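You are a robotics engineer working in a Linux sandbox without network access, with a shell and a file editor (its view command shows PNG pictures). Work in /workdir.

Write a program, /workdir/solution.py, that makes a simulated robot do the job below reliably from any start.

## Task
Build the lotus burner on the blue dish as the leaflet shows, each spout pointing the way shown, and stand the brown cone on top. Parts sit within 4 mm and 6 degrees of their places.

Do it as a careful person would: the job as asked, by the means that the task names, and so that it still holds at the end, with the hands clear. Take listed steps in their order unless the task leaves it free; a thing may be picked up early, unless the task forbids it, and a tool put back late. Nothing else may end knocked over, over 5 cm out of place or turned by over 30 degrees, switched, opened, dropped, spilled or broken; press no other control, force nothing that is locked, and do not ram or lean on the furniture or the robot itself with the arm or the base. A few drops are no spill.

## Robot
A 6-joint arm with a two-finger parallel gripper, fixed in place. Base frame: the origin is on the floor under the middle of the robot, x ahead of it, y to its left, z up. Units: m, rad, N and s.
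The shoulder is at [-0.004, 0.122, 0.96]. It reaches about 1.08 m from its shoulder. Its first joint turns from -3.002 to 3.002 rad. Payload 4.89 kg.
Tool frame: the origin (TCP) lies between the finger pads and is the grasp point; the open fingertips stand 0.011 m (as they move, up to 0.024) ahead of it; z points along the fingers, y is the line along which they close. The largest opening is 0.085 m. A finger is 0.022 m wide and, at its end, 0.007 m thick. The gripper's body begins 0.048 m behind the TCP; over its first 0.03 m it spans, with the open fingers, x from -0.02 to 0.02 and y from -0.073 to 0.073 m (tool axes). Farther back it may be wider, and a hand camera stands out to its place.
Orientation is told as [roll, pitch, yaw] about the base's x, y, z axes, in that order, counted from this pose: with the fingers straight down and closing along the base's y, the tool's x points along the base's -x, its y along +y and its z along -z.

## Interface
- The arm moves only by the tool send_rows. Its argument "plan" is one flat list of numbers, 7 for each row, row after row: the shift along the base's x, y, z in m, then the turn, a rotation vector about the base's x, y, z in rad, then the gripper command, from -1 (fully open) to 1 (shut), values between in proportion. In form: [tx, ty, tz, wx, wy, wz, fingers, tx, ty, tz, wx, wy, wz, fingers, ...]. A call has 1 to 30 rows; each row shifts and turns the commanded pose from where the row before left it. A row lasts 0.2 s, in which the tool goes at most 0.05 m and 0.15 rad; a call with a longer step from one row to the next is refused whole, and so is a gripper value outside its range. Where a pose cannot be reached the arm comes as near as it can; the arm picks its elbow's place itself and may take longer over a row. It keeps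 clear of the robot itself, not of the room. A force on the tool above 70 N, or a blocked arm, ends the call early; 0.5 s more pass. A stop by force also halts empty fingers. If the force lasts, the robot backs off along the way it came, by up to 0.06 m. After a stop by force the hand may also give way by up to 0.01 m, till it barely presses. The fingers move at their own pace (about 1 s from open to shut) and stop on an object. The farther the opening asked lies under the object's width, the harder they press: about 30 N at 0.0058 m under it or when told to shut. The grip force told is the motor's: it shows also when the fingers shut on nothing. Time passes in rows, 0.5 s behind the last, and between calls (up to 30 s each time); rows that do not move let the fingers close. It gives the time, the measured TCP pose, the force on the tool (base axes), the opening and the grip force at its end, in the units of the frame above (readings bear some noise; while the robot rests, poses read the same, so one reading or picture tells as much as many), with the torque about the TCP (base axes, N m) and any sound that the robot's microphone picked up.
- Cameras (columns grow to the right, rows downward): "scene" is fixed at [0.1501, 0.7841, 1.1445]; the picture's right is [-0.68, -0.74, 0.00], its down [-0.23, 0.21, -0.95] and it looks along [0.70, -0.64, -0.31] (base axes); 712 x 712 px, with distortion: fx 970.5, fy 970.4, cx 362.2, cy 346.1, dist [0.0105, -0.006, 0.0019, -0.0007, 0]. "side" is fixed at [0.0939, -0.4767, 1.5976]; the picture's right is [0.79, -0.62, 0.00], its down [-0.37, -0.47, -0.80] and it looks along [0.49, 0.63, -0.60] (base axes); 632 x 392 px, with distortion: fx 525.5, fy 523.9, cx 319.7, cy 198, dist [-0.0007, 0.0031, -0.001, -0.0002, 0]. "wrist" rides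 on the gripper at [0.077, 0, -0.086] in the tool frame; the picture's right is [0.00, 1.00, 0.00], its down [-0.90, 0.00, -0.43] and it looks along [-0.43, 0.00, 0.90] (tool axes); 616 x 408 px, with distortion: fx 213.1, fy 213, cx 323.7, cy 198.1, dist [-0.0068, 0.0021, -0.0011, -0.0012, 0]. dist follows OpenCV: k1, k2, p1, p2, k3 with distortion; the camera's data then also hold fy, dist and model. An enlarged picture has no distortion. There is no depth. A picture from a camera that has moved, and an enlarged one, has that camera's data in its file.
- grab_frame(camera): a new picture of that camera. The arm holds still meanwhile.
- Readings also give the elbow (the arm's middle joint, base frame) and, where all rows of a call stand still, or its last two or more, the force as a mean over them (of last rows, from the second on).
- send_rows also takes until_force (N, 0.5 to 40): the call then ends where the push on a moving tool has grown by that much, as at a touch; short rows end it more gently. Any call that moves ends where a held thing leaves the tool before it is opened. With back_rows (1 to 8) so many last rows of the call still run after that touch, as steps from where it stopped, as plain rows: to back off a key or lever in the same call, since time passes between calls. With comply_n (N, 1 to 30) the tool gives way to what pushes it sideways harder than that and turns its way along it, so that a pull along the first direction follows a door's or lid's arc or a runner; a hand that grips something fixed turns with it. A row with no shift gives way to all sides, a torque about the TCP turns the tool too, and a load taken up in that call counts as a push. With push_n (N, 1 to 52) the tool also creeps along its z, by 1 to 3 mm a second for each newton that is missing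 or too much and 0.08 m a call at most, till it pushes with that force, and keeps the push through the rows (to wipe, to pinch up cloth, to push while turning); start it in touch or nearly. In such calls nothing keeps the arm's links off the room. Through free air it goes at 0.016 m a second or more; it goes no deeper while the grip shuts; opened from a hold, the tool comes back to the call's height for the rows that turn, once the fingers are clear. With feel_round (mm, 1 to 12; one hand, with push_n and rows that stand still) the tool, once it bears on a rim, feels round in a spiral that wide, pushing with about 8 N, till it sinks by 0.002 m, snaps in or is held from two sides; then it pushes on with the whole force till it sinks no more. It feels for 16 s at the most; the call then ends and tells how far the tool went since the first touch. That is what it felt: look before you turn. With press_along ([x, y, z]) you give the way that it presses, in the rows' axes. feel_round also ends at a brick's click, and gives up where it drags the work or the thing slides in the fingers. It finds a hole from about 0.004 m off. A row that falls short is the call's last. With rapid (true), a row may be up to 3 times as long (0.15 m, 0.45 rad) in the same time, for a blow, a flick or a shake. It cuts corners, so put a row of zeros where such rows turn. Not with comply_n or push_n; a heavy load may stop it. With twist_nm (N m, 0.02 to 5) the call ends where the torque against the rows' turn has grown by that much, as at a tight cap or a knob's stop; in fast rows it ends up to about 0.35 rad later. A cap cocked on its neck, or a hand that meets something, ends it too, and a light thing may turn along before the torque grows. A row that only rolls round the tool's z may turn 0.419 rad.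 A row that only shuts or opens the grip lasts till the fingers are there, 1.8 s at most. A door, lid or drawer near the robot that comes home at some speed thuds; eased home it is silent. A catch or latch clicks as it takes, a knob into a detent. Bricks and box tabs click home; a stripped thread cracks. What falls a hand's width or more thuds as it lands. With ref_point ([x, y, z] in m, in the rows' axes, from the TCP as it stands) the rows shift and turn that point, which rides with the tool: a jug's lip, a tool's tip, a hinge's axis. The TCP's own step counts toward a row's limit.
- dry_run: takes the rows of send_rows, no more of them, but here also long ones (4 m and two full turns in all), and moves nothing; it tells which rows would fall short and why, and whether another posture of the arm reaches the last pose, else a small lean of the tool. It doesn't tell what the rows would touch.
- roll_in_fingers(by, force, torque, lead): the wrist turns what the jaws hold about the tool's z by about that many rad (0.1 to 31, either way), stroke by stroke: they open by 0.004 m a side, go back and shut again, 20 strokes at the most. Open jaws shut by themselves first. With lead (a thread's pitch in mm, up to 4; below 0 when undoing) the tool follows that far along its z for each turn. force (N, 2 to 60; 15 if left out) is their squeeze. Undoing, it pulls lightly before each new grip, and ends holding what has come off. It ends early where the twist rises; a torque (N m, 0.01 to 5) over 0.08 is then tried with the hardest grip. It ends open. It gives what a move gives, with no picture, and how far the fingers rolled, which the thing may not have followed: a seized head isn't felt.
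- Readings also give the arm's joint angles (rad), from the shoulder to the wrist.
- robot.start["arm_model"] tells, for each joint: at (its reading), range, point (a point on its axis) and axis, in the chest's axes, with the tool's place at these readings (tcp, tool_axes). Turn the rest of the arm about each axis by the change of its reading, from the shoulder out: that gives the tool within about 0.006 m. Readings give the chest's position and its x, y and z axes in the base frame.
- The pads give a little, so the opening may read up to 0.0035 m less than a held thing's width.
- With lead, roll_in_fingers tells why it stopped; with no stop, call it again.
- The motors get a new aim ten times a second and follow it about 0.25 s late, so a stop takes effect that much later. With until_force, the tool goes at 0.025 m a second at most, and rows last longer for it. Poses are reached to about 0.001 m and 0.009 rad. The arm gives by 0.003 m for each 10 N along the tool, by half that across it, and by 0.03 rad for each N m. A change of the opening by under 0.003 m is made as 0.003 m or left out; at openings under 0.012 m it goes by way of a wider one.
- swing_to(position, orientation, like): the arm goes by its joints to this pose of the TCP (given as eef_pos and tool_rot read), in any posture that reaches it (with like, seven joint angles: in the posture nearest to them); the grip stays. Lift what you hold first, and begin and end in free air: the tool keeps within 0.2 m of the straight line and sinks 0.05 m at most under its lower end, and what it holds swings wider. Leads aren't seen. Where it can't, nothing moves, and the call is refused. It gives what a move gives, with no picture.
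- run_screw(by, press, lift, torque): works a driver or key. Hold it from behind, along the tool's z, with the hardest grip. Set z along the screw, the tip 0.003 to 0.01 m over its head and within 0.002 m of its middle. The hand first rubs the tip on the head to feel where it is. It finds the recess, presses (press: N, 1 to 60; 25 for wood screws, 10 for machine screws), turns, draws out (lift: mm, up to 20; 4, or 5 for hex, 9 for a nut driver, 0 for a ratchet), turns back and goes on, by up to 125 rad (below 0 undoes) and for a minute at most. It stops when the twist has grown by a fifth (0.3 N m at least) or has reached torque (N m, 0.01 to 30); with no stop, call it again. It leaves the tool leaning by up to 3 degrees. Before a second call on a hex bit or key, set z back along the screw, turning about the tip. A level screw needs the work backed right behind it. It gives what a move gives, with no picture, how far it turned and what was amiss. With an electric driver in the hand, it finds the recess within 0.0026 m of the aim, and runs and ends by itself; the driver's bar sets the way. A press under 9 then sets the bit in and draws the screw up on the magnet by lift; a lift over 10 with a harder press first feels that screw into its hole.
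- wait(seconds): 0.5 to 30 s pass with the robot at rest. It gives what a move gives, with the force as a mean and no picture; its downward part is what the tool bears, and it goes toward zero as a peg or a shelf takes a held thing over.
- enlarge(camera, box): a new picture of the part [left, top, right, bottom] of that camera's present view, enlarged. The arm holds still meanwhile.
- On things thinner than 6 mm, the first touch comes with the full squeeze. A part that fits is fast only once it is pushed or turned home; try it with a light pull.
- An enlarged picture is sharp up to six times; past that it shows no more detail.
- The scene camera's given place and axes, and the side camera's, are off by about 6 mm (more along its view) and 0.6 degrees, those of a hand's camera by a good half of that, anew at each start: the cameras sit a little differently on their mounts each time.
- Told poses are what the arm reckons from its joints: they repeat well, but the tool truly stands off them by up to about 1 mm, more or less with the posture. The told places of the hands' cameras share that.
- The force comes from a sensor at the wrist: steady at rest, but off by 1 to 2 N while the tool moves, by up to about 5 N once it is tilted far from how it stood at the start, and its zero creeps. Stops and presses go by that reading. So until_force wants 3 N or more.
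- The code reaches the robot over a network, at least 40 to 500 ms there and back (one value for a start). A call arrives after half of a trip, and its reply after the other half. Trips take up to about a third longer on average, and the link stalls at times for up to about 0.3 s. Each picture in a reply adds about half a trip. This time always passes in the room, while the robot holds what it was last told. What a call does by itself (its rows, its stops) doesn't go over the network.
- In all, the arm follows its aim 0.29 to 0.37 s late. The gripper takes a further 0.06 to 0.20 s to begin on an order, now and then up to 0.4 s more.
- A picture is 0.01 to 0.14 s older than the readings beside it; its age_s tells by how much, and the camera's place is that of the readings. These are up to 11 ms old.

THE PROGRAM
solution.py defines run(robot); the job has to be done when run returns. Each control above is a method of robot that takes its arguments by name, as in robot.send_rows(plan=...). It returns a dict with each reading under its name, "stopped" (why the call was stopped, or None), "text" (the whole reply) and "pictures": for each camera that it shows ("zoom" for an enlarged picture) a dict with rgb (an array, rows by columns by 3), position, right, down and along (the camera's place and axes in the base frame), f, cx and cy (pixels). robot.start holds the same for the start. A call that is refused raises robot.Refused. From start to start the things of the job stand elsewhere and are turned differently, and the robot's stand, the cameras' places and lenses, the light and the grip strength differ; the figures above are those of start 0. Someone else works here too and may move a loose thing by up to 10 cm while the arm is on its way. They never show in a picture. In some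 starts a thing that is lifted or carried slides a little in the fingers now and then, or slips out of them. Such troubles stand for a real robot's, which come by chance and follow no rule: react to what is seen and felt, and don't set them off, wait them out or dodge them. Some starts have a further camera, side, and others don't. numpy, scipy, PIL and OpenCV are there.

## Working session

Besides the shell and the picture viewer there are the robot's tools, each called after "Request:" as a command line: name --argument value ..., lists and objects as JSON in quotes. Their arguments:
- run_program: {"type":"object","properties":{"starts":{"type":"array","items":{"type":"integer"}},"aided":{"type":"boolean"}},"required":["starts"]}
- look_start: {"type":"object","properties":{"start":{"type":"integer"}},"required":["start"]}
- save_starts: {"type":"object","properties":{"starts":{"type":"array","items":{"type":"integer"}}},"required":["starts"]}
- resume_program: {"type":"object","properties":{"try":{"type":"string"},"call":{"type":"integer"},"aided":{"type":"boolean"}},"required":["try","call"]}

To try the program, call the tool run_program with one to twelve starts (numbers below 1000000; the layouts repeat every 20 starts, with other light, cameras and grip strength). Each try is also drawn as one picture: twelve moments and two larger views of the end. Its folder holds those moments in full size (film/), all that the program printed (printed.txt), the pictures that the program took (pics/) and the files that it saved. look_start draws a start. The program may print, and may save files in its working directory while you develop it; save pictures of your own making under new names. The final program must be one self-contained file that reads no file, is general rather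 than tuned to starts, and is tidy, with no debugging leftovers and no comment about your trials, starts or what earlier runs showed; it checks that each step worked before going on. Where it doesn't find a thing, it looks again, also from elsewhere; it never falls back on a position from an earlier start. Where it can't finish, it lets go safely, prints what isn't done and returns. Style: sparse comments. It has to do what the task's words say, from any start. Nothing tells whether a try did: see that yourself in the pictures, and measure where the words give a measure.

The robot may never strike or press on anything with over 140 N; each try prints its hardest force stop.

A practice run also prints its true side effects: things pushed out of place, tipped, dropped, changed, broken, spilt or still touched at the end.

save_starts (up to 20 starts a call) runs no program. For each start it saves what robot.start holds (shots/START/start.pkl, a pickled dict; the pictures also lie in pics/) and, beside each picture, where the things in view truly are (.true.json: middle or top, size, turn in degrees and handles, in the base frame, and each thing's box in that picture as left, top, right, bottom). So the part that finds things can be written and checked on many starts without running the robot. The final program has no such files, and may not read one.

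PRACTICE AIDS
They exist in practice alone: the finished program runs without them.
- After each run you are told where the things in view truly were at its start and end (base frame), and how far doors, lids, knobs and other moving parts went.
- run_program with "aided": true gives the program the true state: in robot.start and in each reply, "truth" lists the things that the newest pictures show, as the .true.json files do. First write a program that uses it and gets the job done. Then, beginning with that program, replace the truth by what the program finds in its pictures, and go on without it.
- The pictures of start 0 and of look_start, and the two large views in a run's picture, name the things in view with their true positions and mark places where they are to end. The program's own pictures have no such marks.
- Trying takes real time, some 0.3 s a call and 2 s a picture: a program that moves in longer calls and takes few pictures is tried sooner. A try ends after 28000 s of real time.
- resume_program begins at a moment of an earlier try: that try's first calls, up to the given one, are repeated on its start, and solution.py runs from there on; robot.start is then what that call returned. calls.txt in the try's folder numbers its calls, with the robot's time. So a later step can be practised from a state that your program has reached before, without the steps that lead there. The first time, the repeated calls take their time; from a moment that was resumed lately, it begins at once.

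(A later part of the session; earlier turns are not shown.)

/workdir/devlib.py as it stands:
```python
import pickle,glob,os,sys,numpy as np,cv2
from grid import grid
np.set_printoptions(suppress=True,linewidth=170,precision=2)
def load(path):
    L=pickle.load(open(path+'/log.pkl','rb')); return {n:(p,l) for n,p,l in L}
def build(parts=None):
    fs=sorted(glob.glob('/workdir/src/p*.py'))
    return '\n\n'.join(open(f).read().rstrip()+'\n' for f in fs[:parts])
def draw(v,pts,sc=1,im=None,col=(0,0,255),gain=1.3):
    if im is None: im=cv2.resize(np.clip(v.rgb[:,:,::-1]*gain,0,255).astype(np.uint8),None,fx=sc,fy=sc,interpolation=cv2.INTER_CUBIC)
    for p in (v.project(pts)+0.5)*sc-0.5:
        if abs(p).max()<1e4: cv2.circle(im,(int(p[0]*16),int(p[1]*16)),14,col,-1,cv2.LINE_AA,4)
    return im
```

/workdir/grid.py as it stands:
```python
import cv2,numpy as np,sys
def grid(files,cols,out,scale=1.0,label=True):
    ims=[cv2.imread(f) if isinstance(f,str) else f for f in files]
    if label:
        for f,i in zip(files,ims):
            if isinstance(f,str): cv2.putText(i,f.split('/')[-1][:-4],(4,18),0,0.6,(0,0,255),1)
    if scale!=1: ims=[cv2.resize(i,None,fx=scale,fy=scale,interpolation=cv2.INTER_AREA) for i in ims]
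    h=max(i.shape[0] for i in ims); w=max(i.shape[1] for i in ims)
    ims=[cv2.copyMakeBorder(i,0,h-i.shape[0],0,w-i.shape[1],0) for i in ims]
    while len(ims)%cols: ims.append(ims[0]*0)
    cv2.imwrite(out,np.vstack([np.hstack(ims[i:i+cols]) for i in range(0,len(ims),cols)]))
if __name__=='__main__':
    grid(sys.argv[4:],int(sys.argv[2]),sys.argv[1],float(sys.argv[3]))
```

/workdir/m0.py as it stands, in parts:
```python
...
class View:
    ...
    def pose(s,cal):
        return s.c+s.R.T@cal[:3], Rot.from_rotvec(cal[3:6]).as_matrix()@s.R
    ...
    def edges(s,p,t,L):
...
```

View /workdir/tmp/w.png

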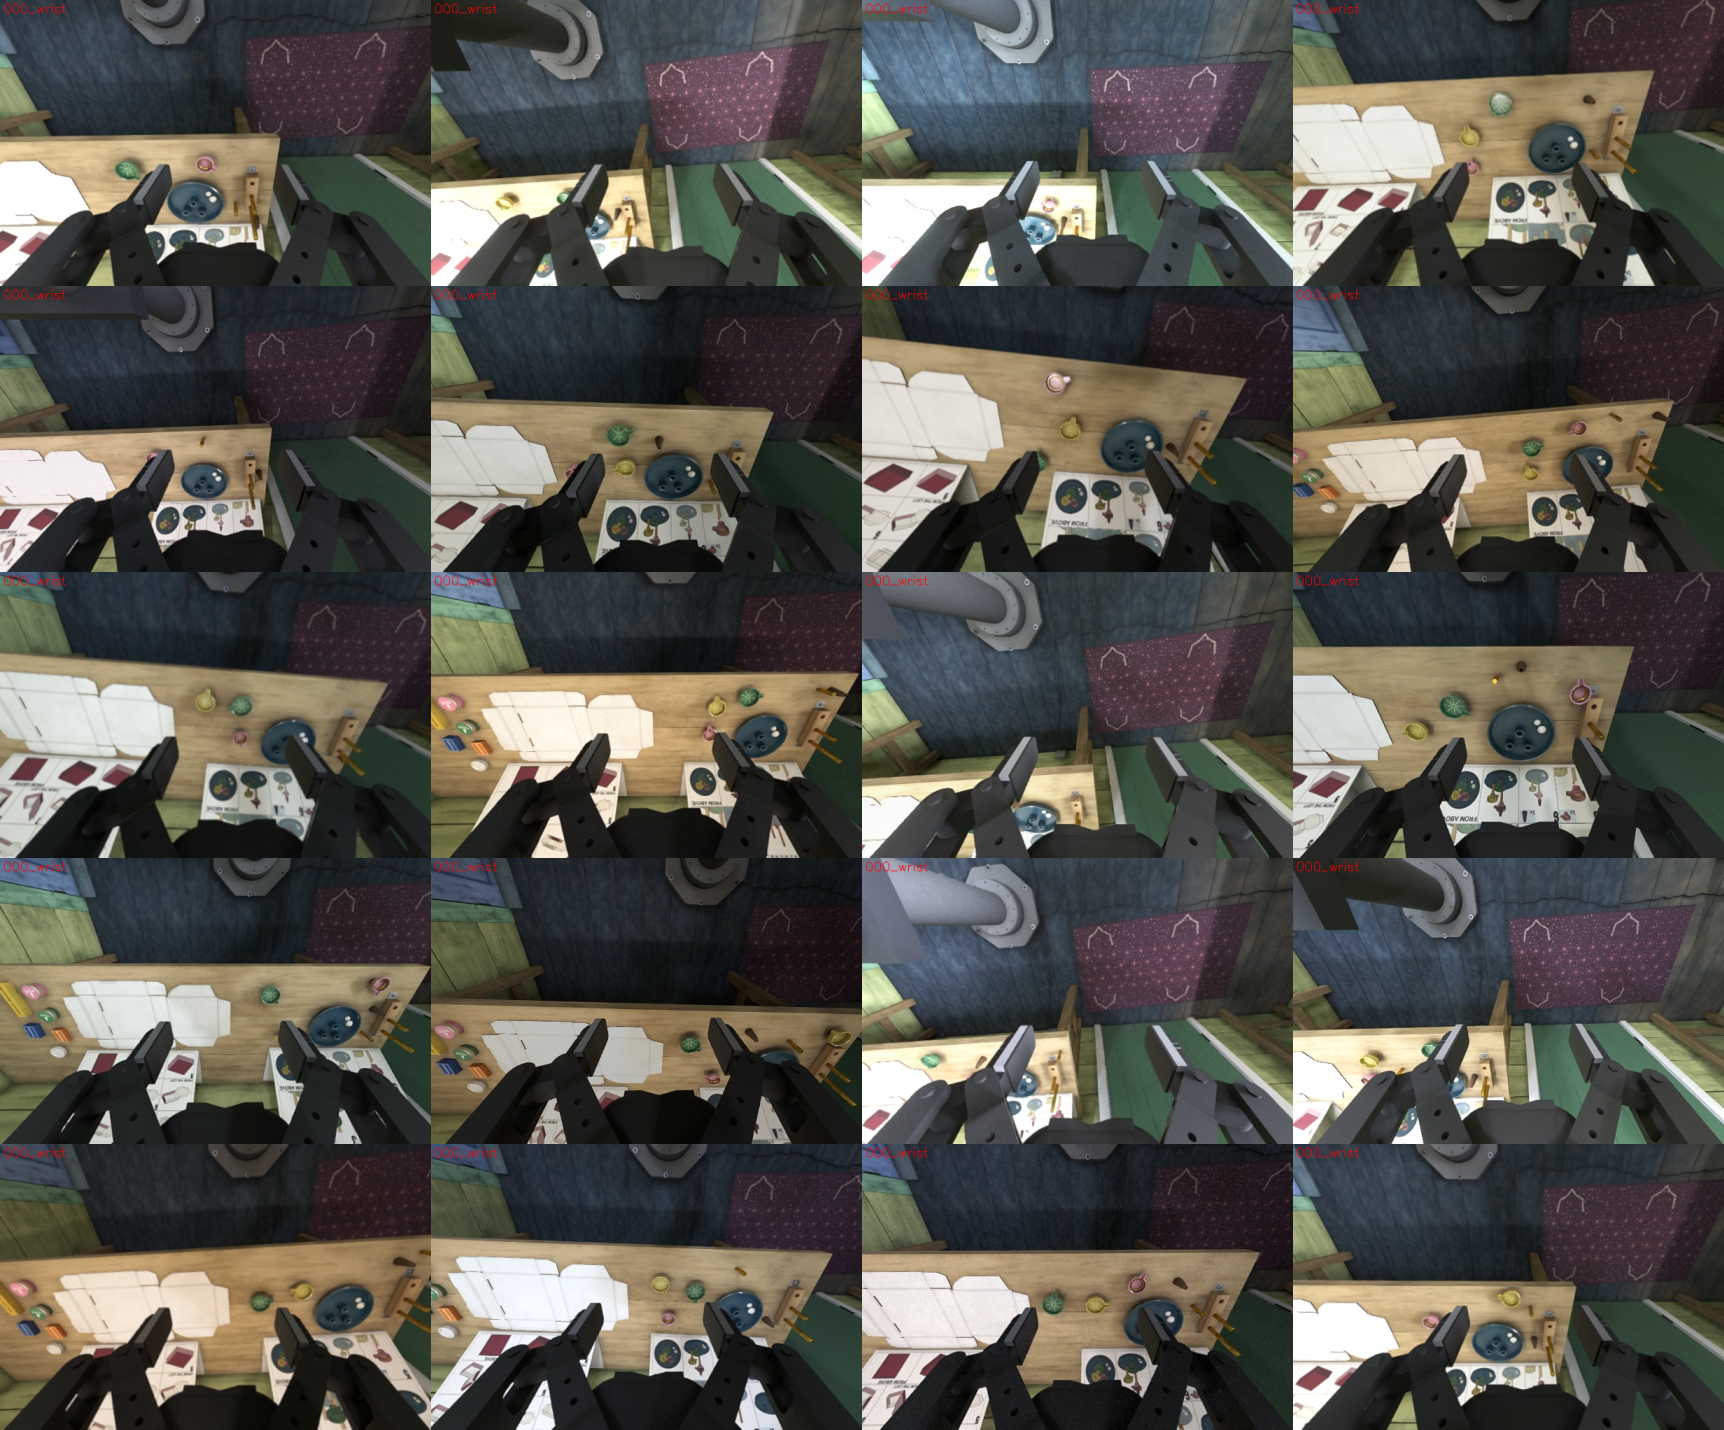

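```bash
cd /workdir && python3 - <<'E'
import pickle,json,glob,numpy as np
np.set_printoptions(suppress=True,precision=3)
for i in range(20):
    s=pickle.load(open(f'shots/{i}/start.pkl','rb'))
    T={}
    for f in glob.glob(f'shots/{i}/pics/*.true.json'):
        j=json.load(open(f))
        for t in (j if isinstance(j,list) else j.get('things',j)):
            T[t['name']]=t
    d=T.get('blue pond dish',{})
    print(i,s['eef_pos'],s['tool_rot'],list(s['pictures']),d.get('centre'),d.get('yaw'),np.array(s['arm_model']['joints'][0]['point']) if 'joints' in s['arm_model'] else '')
print(s['arm_model'])
E
```

```text
0 [0.4362, 0.3465, 0.9947] [0.0, 0.0, -0.002] ['scene', 'wrist', 'side'] [0.726, 0.256, 0.754] -89.0 
1 [0.2308, 0.5664, 1.0379] [0.0, 0.0, 0.0] ['scene', 'wrist', 'side'] None None 
2 [0.3209, 0.436, 1.0179] [0.0, -0.002, 0.002] ['scene', 'wrist', 'side'] None None 
3 [0.557, 0.0636, 1.0546] [0.0, 0.0, 0.0] ['scene', 'wrist', 'side'] [0.701, 0.173, 0.754] -87.0 
4 [0.3097, 0.311, 1.0705] [0.002, -0.002, 0.0] ['scene', 'wrist', 'side'] None None 
5 [0.569, 0.0937, 0.9974] [0.0, 0.002, -0.002] ['scene', 'wrist', 'side'] [0.818, 0.141, 0.754] -92.0 
6 [0.6267, -0.1034, 1.0113] [0.0, 0.0, 0.0] ['scene', 'wrist', 'side'] [0.784, 0.011, 0.754] -96.0 
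7 [0.5319, 0.053, 1.0625] [0.0, 0.0, 0.001] ['scene', 'wrist', 'side'] None None 
8 [0.5602, -0.0196, 1.0493] [0.0, 0.0, 0.0] ['scene', 'wrist', 'side'] [0.778, 0.164, 0.754] -95.0 
9 [0.5968, -0.0771, 1.0716] [0.0, 0.0, 0.0] ['scene', 'wrist', 'side'] None None 
10 [0.2371, 0.5199, 1.0003] [-0.001, 0.0, 0.002] ['scene', 'wrist', 'side'] None None 
11 [0.5848, 0.1826, 0.9888] [0.0, 0.0, 0.0] ['scene', 'wrist', 'side'] [0.726, 0.187, 0.754] -90.0 
12 [0.4669, -0.154, 1.0813] [0.0, 0.0, 0.002] ['scene', 'wrist', 'side'] None None 
13 [0.4088, -0.2758, 0.9938] [0.0, 0.0, 0.0] ['scene', 'wrist', 'side'] None None 
14 [0.1595, 0.563, 1.0604] [0.0, 0.0, 0.0] ['scene', 'wrist', 'side'] None None 
15 [0.2364, 0.4835, 1.011] [0.0, 0.0, 0.0] ['scene', 'wrist', 'side'] None None 
16 [0.486, -0.1173, 1.0458] [0.0, 0.0, 0.002] ['scene', 'wrist', 'side'] None None 
17 [0.4925, -0.0673, 1.06] [-0.002, 0.0, 0.002] ['scene', 'wrist', 'side'] None None 
18 [0.5692, -0.0045, 1.0047] [0.0, 0.002, -0.002] ['scene', 'wrist', 'side'] [0.785, 0.184, 0.754] -90.0 
19 [0.4732, 0.3481, 1.0301] [0.0, 0.0, 0.0] ['scene', 'wrist', 'side'] [0.795, 0.271, 0.754] -91.0 
{'at': [0.4496, 0.11153, 0.0, 1.74446, 1.85563, 1.56992, 0.44995], 'range': [[-2.96706, 2.96706], [-1.65806, 1.95477], [0.0, 0.0], [0.03491, 2.86234], [-1.15192, 4.76475], [-2.96706, 2.96706], [-3.05433, 3.05433]], 'point': [[0.06, 0.0, 0.0], [0.0, 0.1243, 0.0], [0.0, 0.1243, 0.0], [0.0995, 0.0269, 0.4224], [0.4383, 0.1903, 0.3121], [0.3831, 0.3047, 0.3121], [0.4731, 0.3482, 0.2121]], 'axis': [[0.0, 0.0, 1.0], [-0.4346, 0.9006, 0.0], [0.0, 0.0, 0.0], [-0.4346, 0.9006, 0.0], [0.4346, -0.9006, 0.0], [-0.9006, -0.4346, 0.0003], [-0.0006, 0.0006, -1.0]], 'slides': [False, False, False, False, False, False, False], 'tcp': [0.473, 0.3483, 0.07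], 'tool_axes': [[-1.0, 0.0003, 0.0006], [0.0003, 1.0, 0.0006], [-0.0006, 0.0006, -1.0]]}
```

```bash
cd /workdir && python3 - <<'E'
from grid import grid
import glob
grid([f'shots/{i}/pics/000_scene.png' for i in range(20)],5,'tmp/s.png',0.48)
grid([f'runs/005_start{i}/{n}.png' for i in (100,101,103,106) for n in ('top','v0','v2')],3,'tmp/v.png',0.9)
E
```

```text
(no output)
```

View /workdir/tmp/s.png

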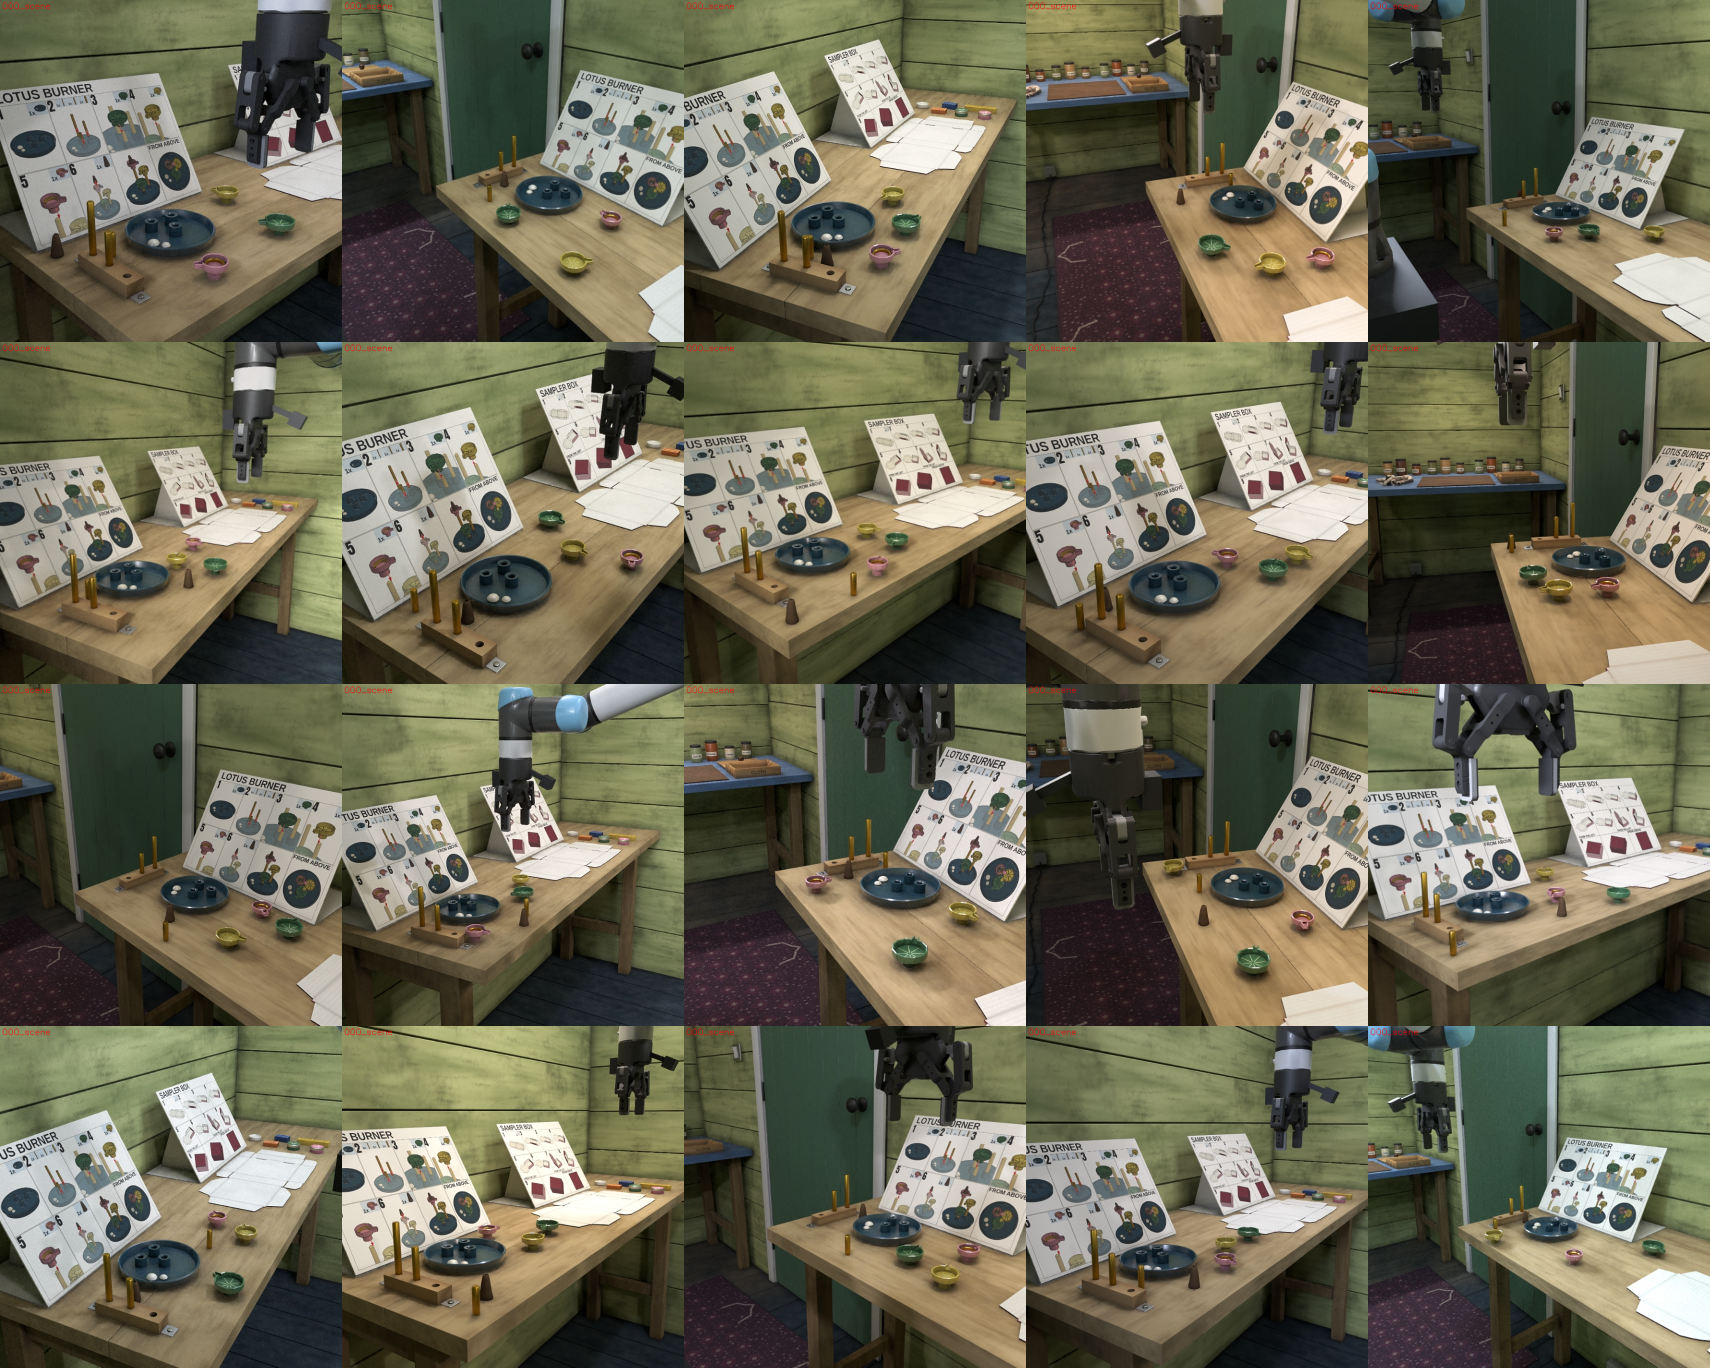

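View /workdir/tmp/v.png

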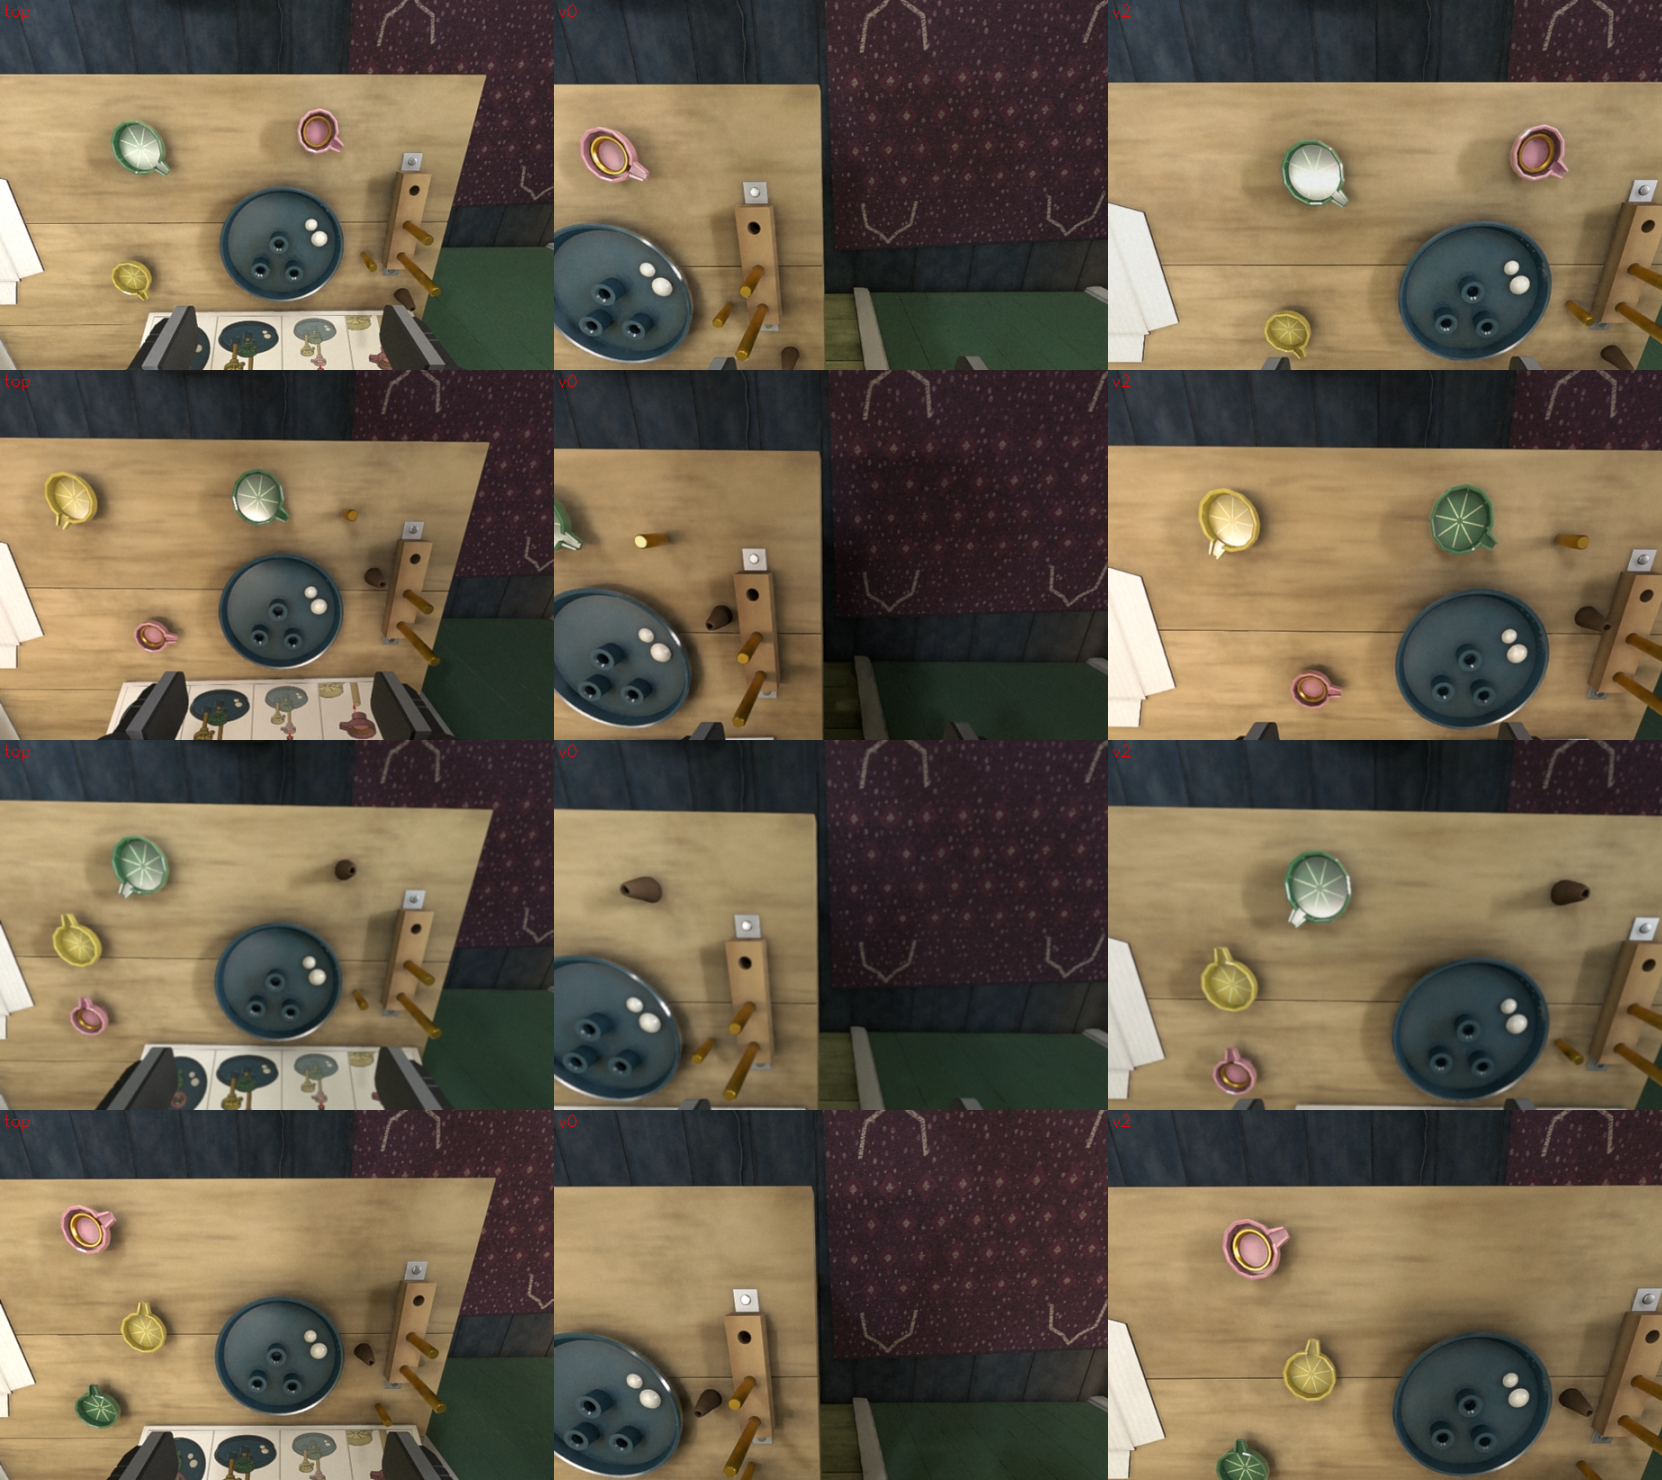

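```bash
cd /workdir && python3 - <<'E'
from grid import grid
grid([f'runs/005_start{i}/{n}.png' for i,n in [(101,'green0'),(102,'green1'),(101,'yellow0'),(104,'yellow1'),(101,'pink0'),(105,'pink1'),(101,'brown0'),(100,'short0'),(103,'long0')]],3,'tmp/v.png',0.9)
grid([f'runs/004_start0/{n}.png' for n in 'l_at l_up l_over s_up m_over g_up y_over p_up c_up'.split()],3,'tmp/w.png',0.9)
E
```

```text
(no output)
```

View /workdir/tmp/v.png

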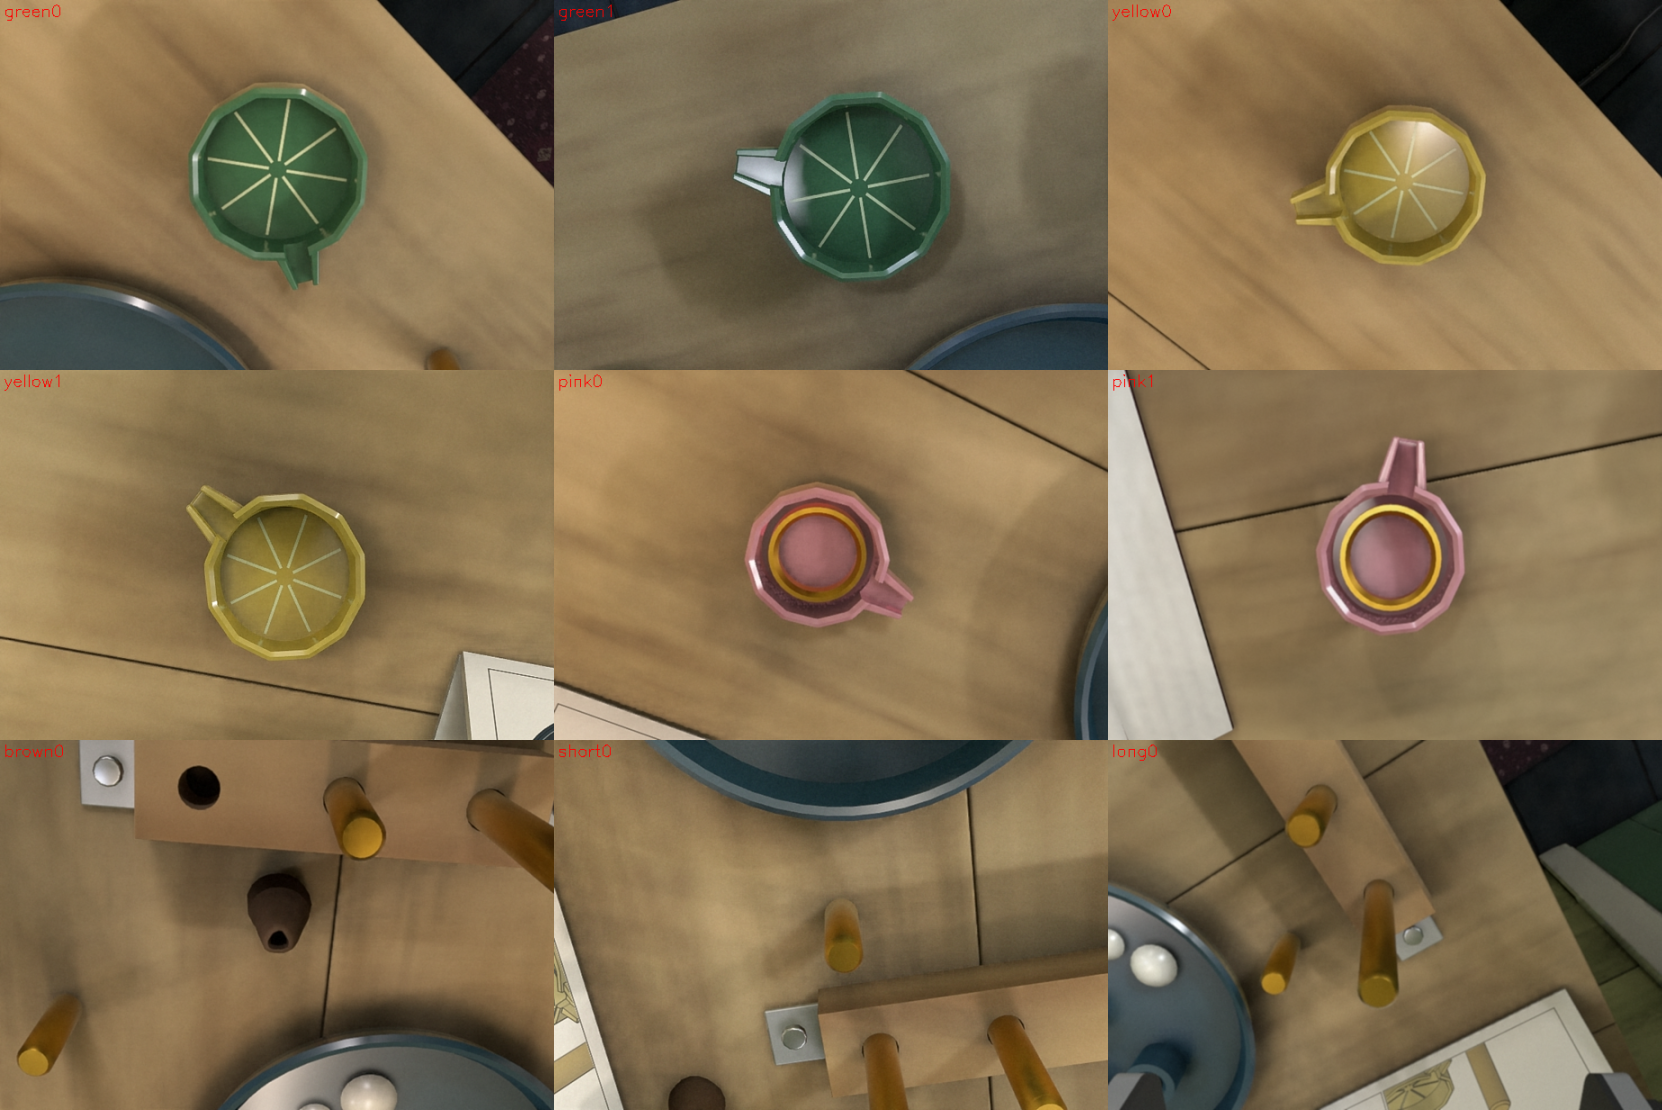

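View /workdir/tmp/w.png

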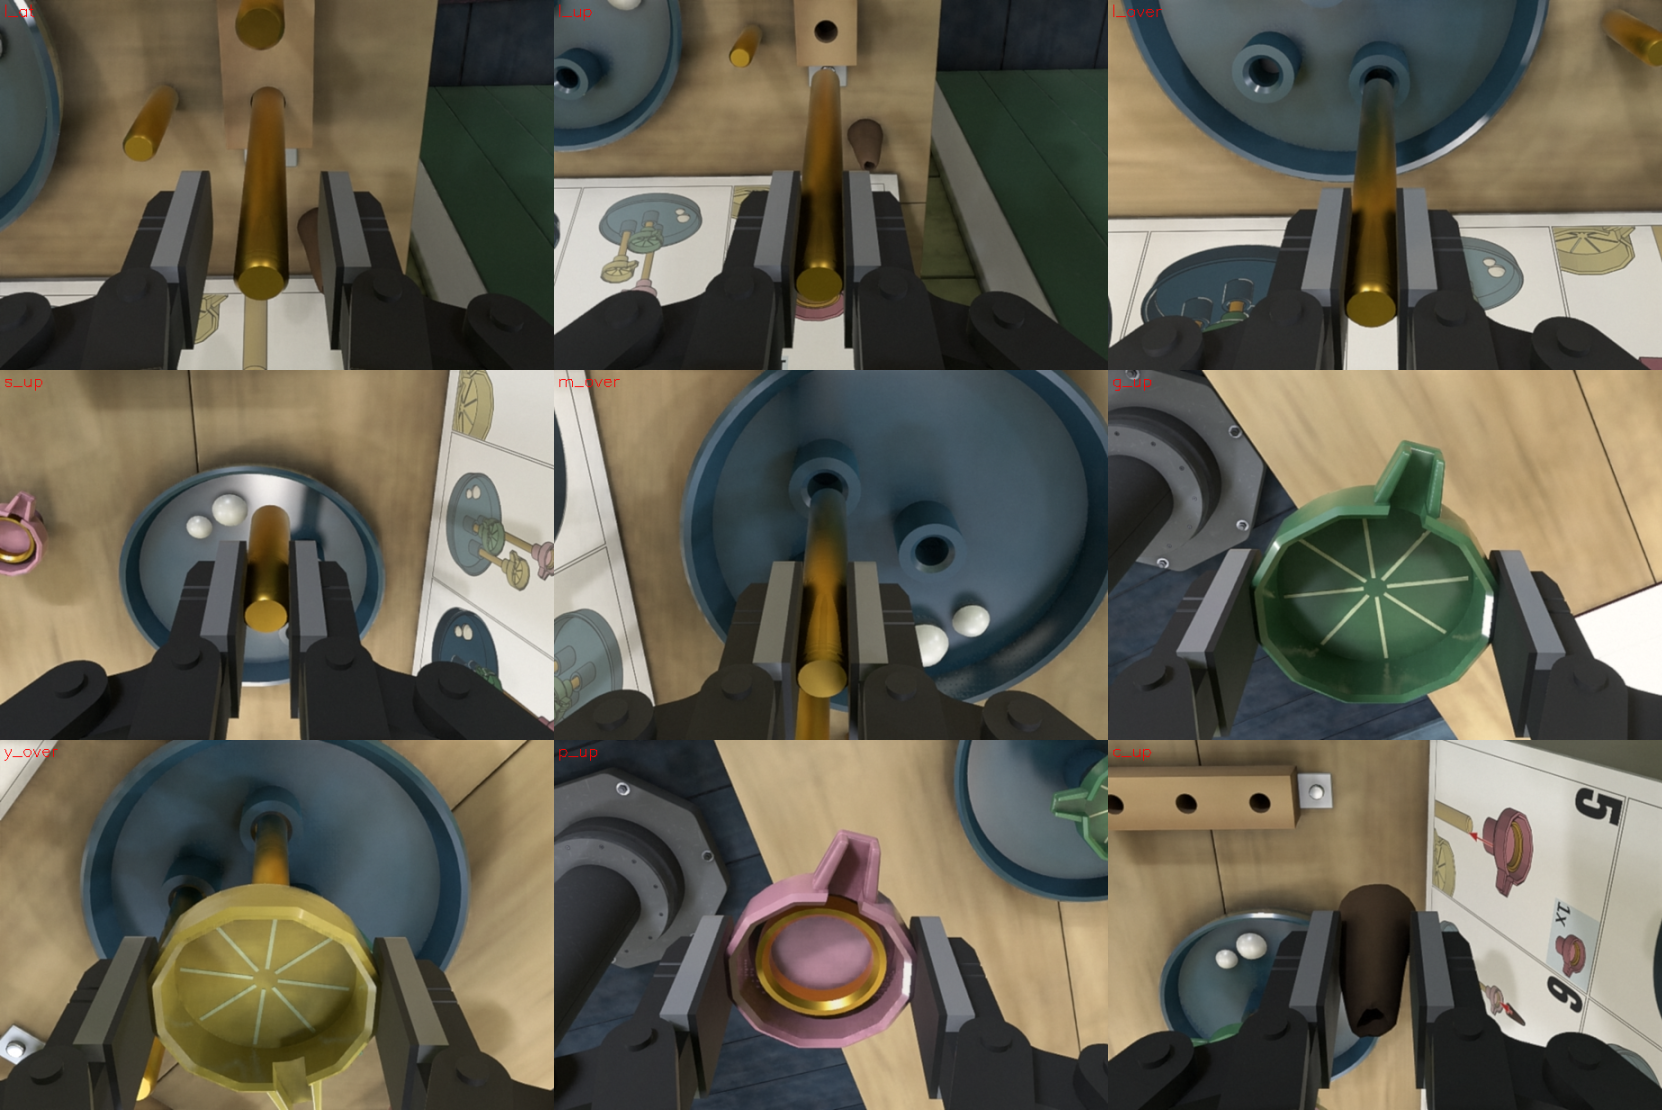

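```bash
cd /workdir && cat > src/p1_core.py <<'E'
"""Builds the lotus burner: stems into the dish, bowls onto the stems, the cone on top."""
import itertools

import cv2
import numpy as np
from scipy.optimize import least_squares
from scipy.spatial.transform import Rotation

MM = 0.001
DEG = np.pi / 180
UP = np.array([0.0, 0.0, 1.0])


# ---------------------------------------------------------------- geometry

def turn(vector):
    return Rotation.from_rotvec(vector).as_matrix()


def rotvec(matrix):
    return Rotation.from_matrix(matrix).as_rotvec()


def about_z(angle):
    return turn([0.0, 0.0, angle])


def wrap(angle):
    return (angle + np.pi) % (2 * np.pi) - np.pi


def length(v):
    return np.linalg.norm(v, axis=-1)


def unit(v):
    return v / (length(v)[..., None] + 1e-12)


def span(reach, step):
    return np.arange(-round(reach / step), round(reach / step) + 1) * step


def lattice(x=(0,), y=(0,), z=(0,), roll=(0,), pitch=(0,), yaw=(0,)):
    return np.array(list(itertools.product(x, y, z, roll, pitch, yaw)), float)


class Pose:
    def __init__(self, p, R=None):
        self.p = np.array(p, float)
        self.R = np.eye(3) if R is None else np.array(R, float)

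    def __call__(self, points):
        return np.asarray(points) @ self.R.T + self.p

    def __mul__(self, other):
        return Pose(self(other.p), self.R @ other.R)

    def inverse(self):
        return Pose(-self.p @ self.R, self.R.T)

    def shifted(self, shift):
        return Pose(self.p + shift, self.R)

    def varied(self, frame, x):
        """Shifted by x[:3] and turned by x[3:], both in that frame."""
        return frame * Pose(x[:3], turn(x[3:])) * frame.inverse() * self

    @property
    def axis(self):
        return self.R[:, 2]

    @property
    def heading(self):
        return np.arctan2(self.R[1, 0], self.R[0, 0])

    @property
    def tilt(self):
        return np.arccos(np.clip(self.R[2, 2], -1, 1))


def ring(radius, z, n=24, centre=(0, 0), phase=0.0):
    a = phase + np.arange(n) * 2 * np.pi / n
    return np.c_[centre[0] + radius * np.cos(a), centre[1] + radius * np.sin(a), np.full(n, z)]


def circle(radius, z, n=24, centre=(0, 0)):
    """Edge samples are rows of a point and the edge's direction there."""
    return np.c_[ring(radius, z, n, centre), ring(1.0, 0.0, n, phase=np.pi / 2)]


def polyline(corners, n):
    """n edge samples, spread evenly along a chain of corners."""
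    steps = np.diff(corners, axis=0)
    way = np.r_[0, np.cumsum(length(steps))]
    at = (np.arange(n) + 0.5) / n * way[-1]
    i = np.searchsorted(way, at) - 1
    return np.c_[corners[i] + unit(steps[i]) * (at - way[i])[:, None], unit(steps[i])]


def block(low, high, step):
    axes = [np.linspace(a, b, int(np.ceil((b - a) / step)) + 1) for a, b in zip(low, high)]
    return np.stack(np.meshgrid(*axes), -1).reshape(-1, 3)
E
cat > src/p2_view.py <<'E'
# ---------------------------------------------------------------- pictures

# Mean and spread of log(R/G), log(B/G) and log(G), counted from the table's wood.
COLOURS = {
    "wood": ((0.0, 0.0, -0.1), (0.04, 0.07, 0.35)),
    "white": ((-0.17, 0.29, 0.4), (0.06, 0.08, 0.35)),
    "blue": ((-0.42, 0.38, -0.6), (0.2, 0.1, 0.4)),
    "green": ((-0.42, 0.02, -0.15), (0.16, 0.11, 0.4)),
    "yellow": ((-0.05, -0.36, 0.1), (0.045, 0.16, 0.3)),
    "pink": ((0.15, 0.27, 0.0), (0.1, 0.08, 0.4)),
    "brass": ((0.16, -0.9, -0.2), (0.11, 0.35, 0.5)),
    "brown": ((0.13, -0.01, -1.0), (0.09, 0.14, 0.3)),
}


class View:
    """A picture with the pose of its camera."""

    def __init__(self, picture, mount=np.zeros(6)):
        self.rgb = picture["rgb"].astype(np.float32)
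        self.size = np.array(self.rgb.shape[1::-1])
        self.f, self.centre = picture["f"], np.array([picture["cx"], picture["cy"]])
        u, _, vt = np.linalg.svd(np.array([picture["right"], picture["down"], picture["along"]]).T)
        self.told = Pose(picture["position"], u @ vt)
        self.remount(mount)
        self.smooth = cv2.GaussianBlur(16 * np.sqrt(self.rgb + 8), (0, 0), 0.8)
        self.hidden = np.zeros(self.rgb.shape[:2], np.float32)
        self.masks = None

    def remount(self, mount):
        self.eye = self.told * Pose(mount[:3], turn(mount[3:]))

    def project(self, points):
        q = (points - self.eye.p) @ self.eye.R
        return q[..., :2] / np.maximum(q[..., 2:], 0.01) * self.f + self.centre

    def scale(self, point):
        return self.f / max((point - self.eye.p) @ self.eye.axis, 0.01)

    def hide(self, points):
        corners = np.clip(self.project(points), -5000, 5000).astype(np.int32)
        cv2.fillConvexPoly(self.hidden, cv2.convexHull(corners), 1.0)

    @staticmethod
    def sample(image, uv):
        flat = uv.reshape(-1, 2).astype(np.float32)
        padded = np.resize(flat, (len(flat) // 512 + 1, 512, 2))
        values = cv2.remap(image, padded, None, cv2.INTER_LINEAR, borderMode=cv2.BORDER_REPLICATE)
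        return values.reshape((-1,) + image.shape[2:])[:len(flat)].reshape(uv.shape[:-1] + image.shape[2:])

    def sees(self, uv):
        return ((uv > 3) & (uv < self.size - 4)).all(-1) & (self.sample(self.hidden, uv) < 0.1)

    def mask(self, colour):
        """How likely each pixel is to have that colour."""
        if self.masks is None:
            r, g, b = cv2.split(np.log(cv2.GaussianBlur(self.rgb, (0, 0), 0.8) + 4))
            tone = np.dstack([r - g, b - g, g])
            pixels, wood = tone[::4, ::4].reshape(-1, 3), np.array([0.18, -0.33, 4.8])
            for window in (0.14, 0.1, 0.07):
                near = pixels[(np.abs(pixels - wood) < (window, 1.5 * window, 0.8)).all(1)]
                wood = np.median(near, 0) if len(near) > 0.02 * len(pixels) else wood
            tone -= wood
            odds = {name: np.exp(-0.5 * (((tone - mean) / spread) ** 2).sum(2)) / np.prod(spread)
                    for name, (mean, spread) in COLOURS.items()}
            total = sum(odds.values()) + 0.02
            self.masks = {name: (odd / total).astype(np.float32) for name, odd in odds.items()}
        return self.masks[colour]

    def outline(self, pose, points, n):
        """Edge samples round a convex body, as this camera sees it."""
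        order = cv2.convexHull(self.project(pose(points)).astype(np.float32), returnPoints=False).ravel()
        return polyline(points[np.r_[order, order[0]]], n)

    def normals(self, pose, edges):
        points = pose(edges[:, :3])
        uv = self.project(points)
        along = unit(self.project(points + 1e-4 * edges[:, 3:] @ pose.R.T) - uv)
        return uv, along[:, ::-1] * [-1, 1]

    def find_edges(self, uv, normal, reach):
        """The offset along each normal to the best edge within reach, and its strength."""
        steps = np.arange(-np.ceil(reach) - 1, np.ceil(reach) + 1.01, 0.5)
        profile = sum(self.sample(self.smooth, (uv + k * normal[:, ::-1] * [-1, 1])[:, None]
                                  + steps[:, None] * normal[:, None]) for k in (-2, 0, 2)) / 3
        slope = length(profile[:, 2:] - profile[:, :-2])
        before, here, after, steps = slope[:, :-2], slope[:, 1:-1], slope[:, 2:], steps[2:-2]
        merit = ((here > before) & (here >= after)) * np.sqrt(here) * np.exp(-(steps / reach) ** 2)
        best = np.arange(len(uv)), merit.argmax(1)
        bend = np.minimum(before[best] - 2 * here[best] + after[best], -1e-6)
        offset = steps[best[1]] + np.clip(0.25 * (before[best] - after[best]) / bend, -0.5, 0.5)
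        clear = self.sees(uv + reach * normal) & self.sees(uv - reach * normal)
        return offset, here[best] * (merit[best] > 0) * clear
E
cat > t3.py <<'E'
from devlib import *
exec(build(2))
PAL=dict(wood=(90,120,150),white=(255,255,255),blue=(200,60,0),green=(0,200,0),yellow=(0,255,255),pink=(255,0,255),brass=(0,100,255),brown=(0,0,130))
def cls(v): return sum(v.mask(k)[:,:,None]*np.array(c) for k,c in PAL.items()).astype(np.uint8)
if __name__=='__main__':
    ims=[]
    for s in range(100,110):
        D=load(f'runs/005_start{s}')
        for n in('v1','v2'): ims.append(cv2.resize(cls(View(D[n][0])),None,fx=.68,fy=.68,interpolation=cv2.INTER_AREA))
    cv2.imwrite('tmp/v.png',np.vstack([np.hstack(ims[i:i+4]) for i in range(0,20,4)]))
E
time python3 t3.py
```

```text
real	0m3.117s
user	0m2.675s
sys	0m0.557s
```

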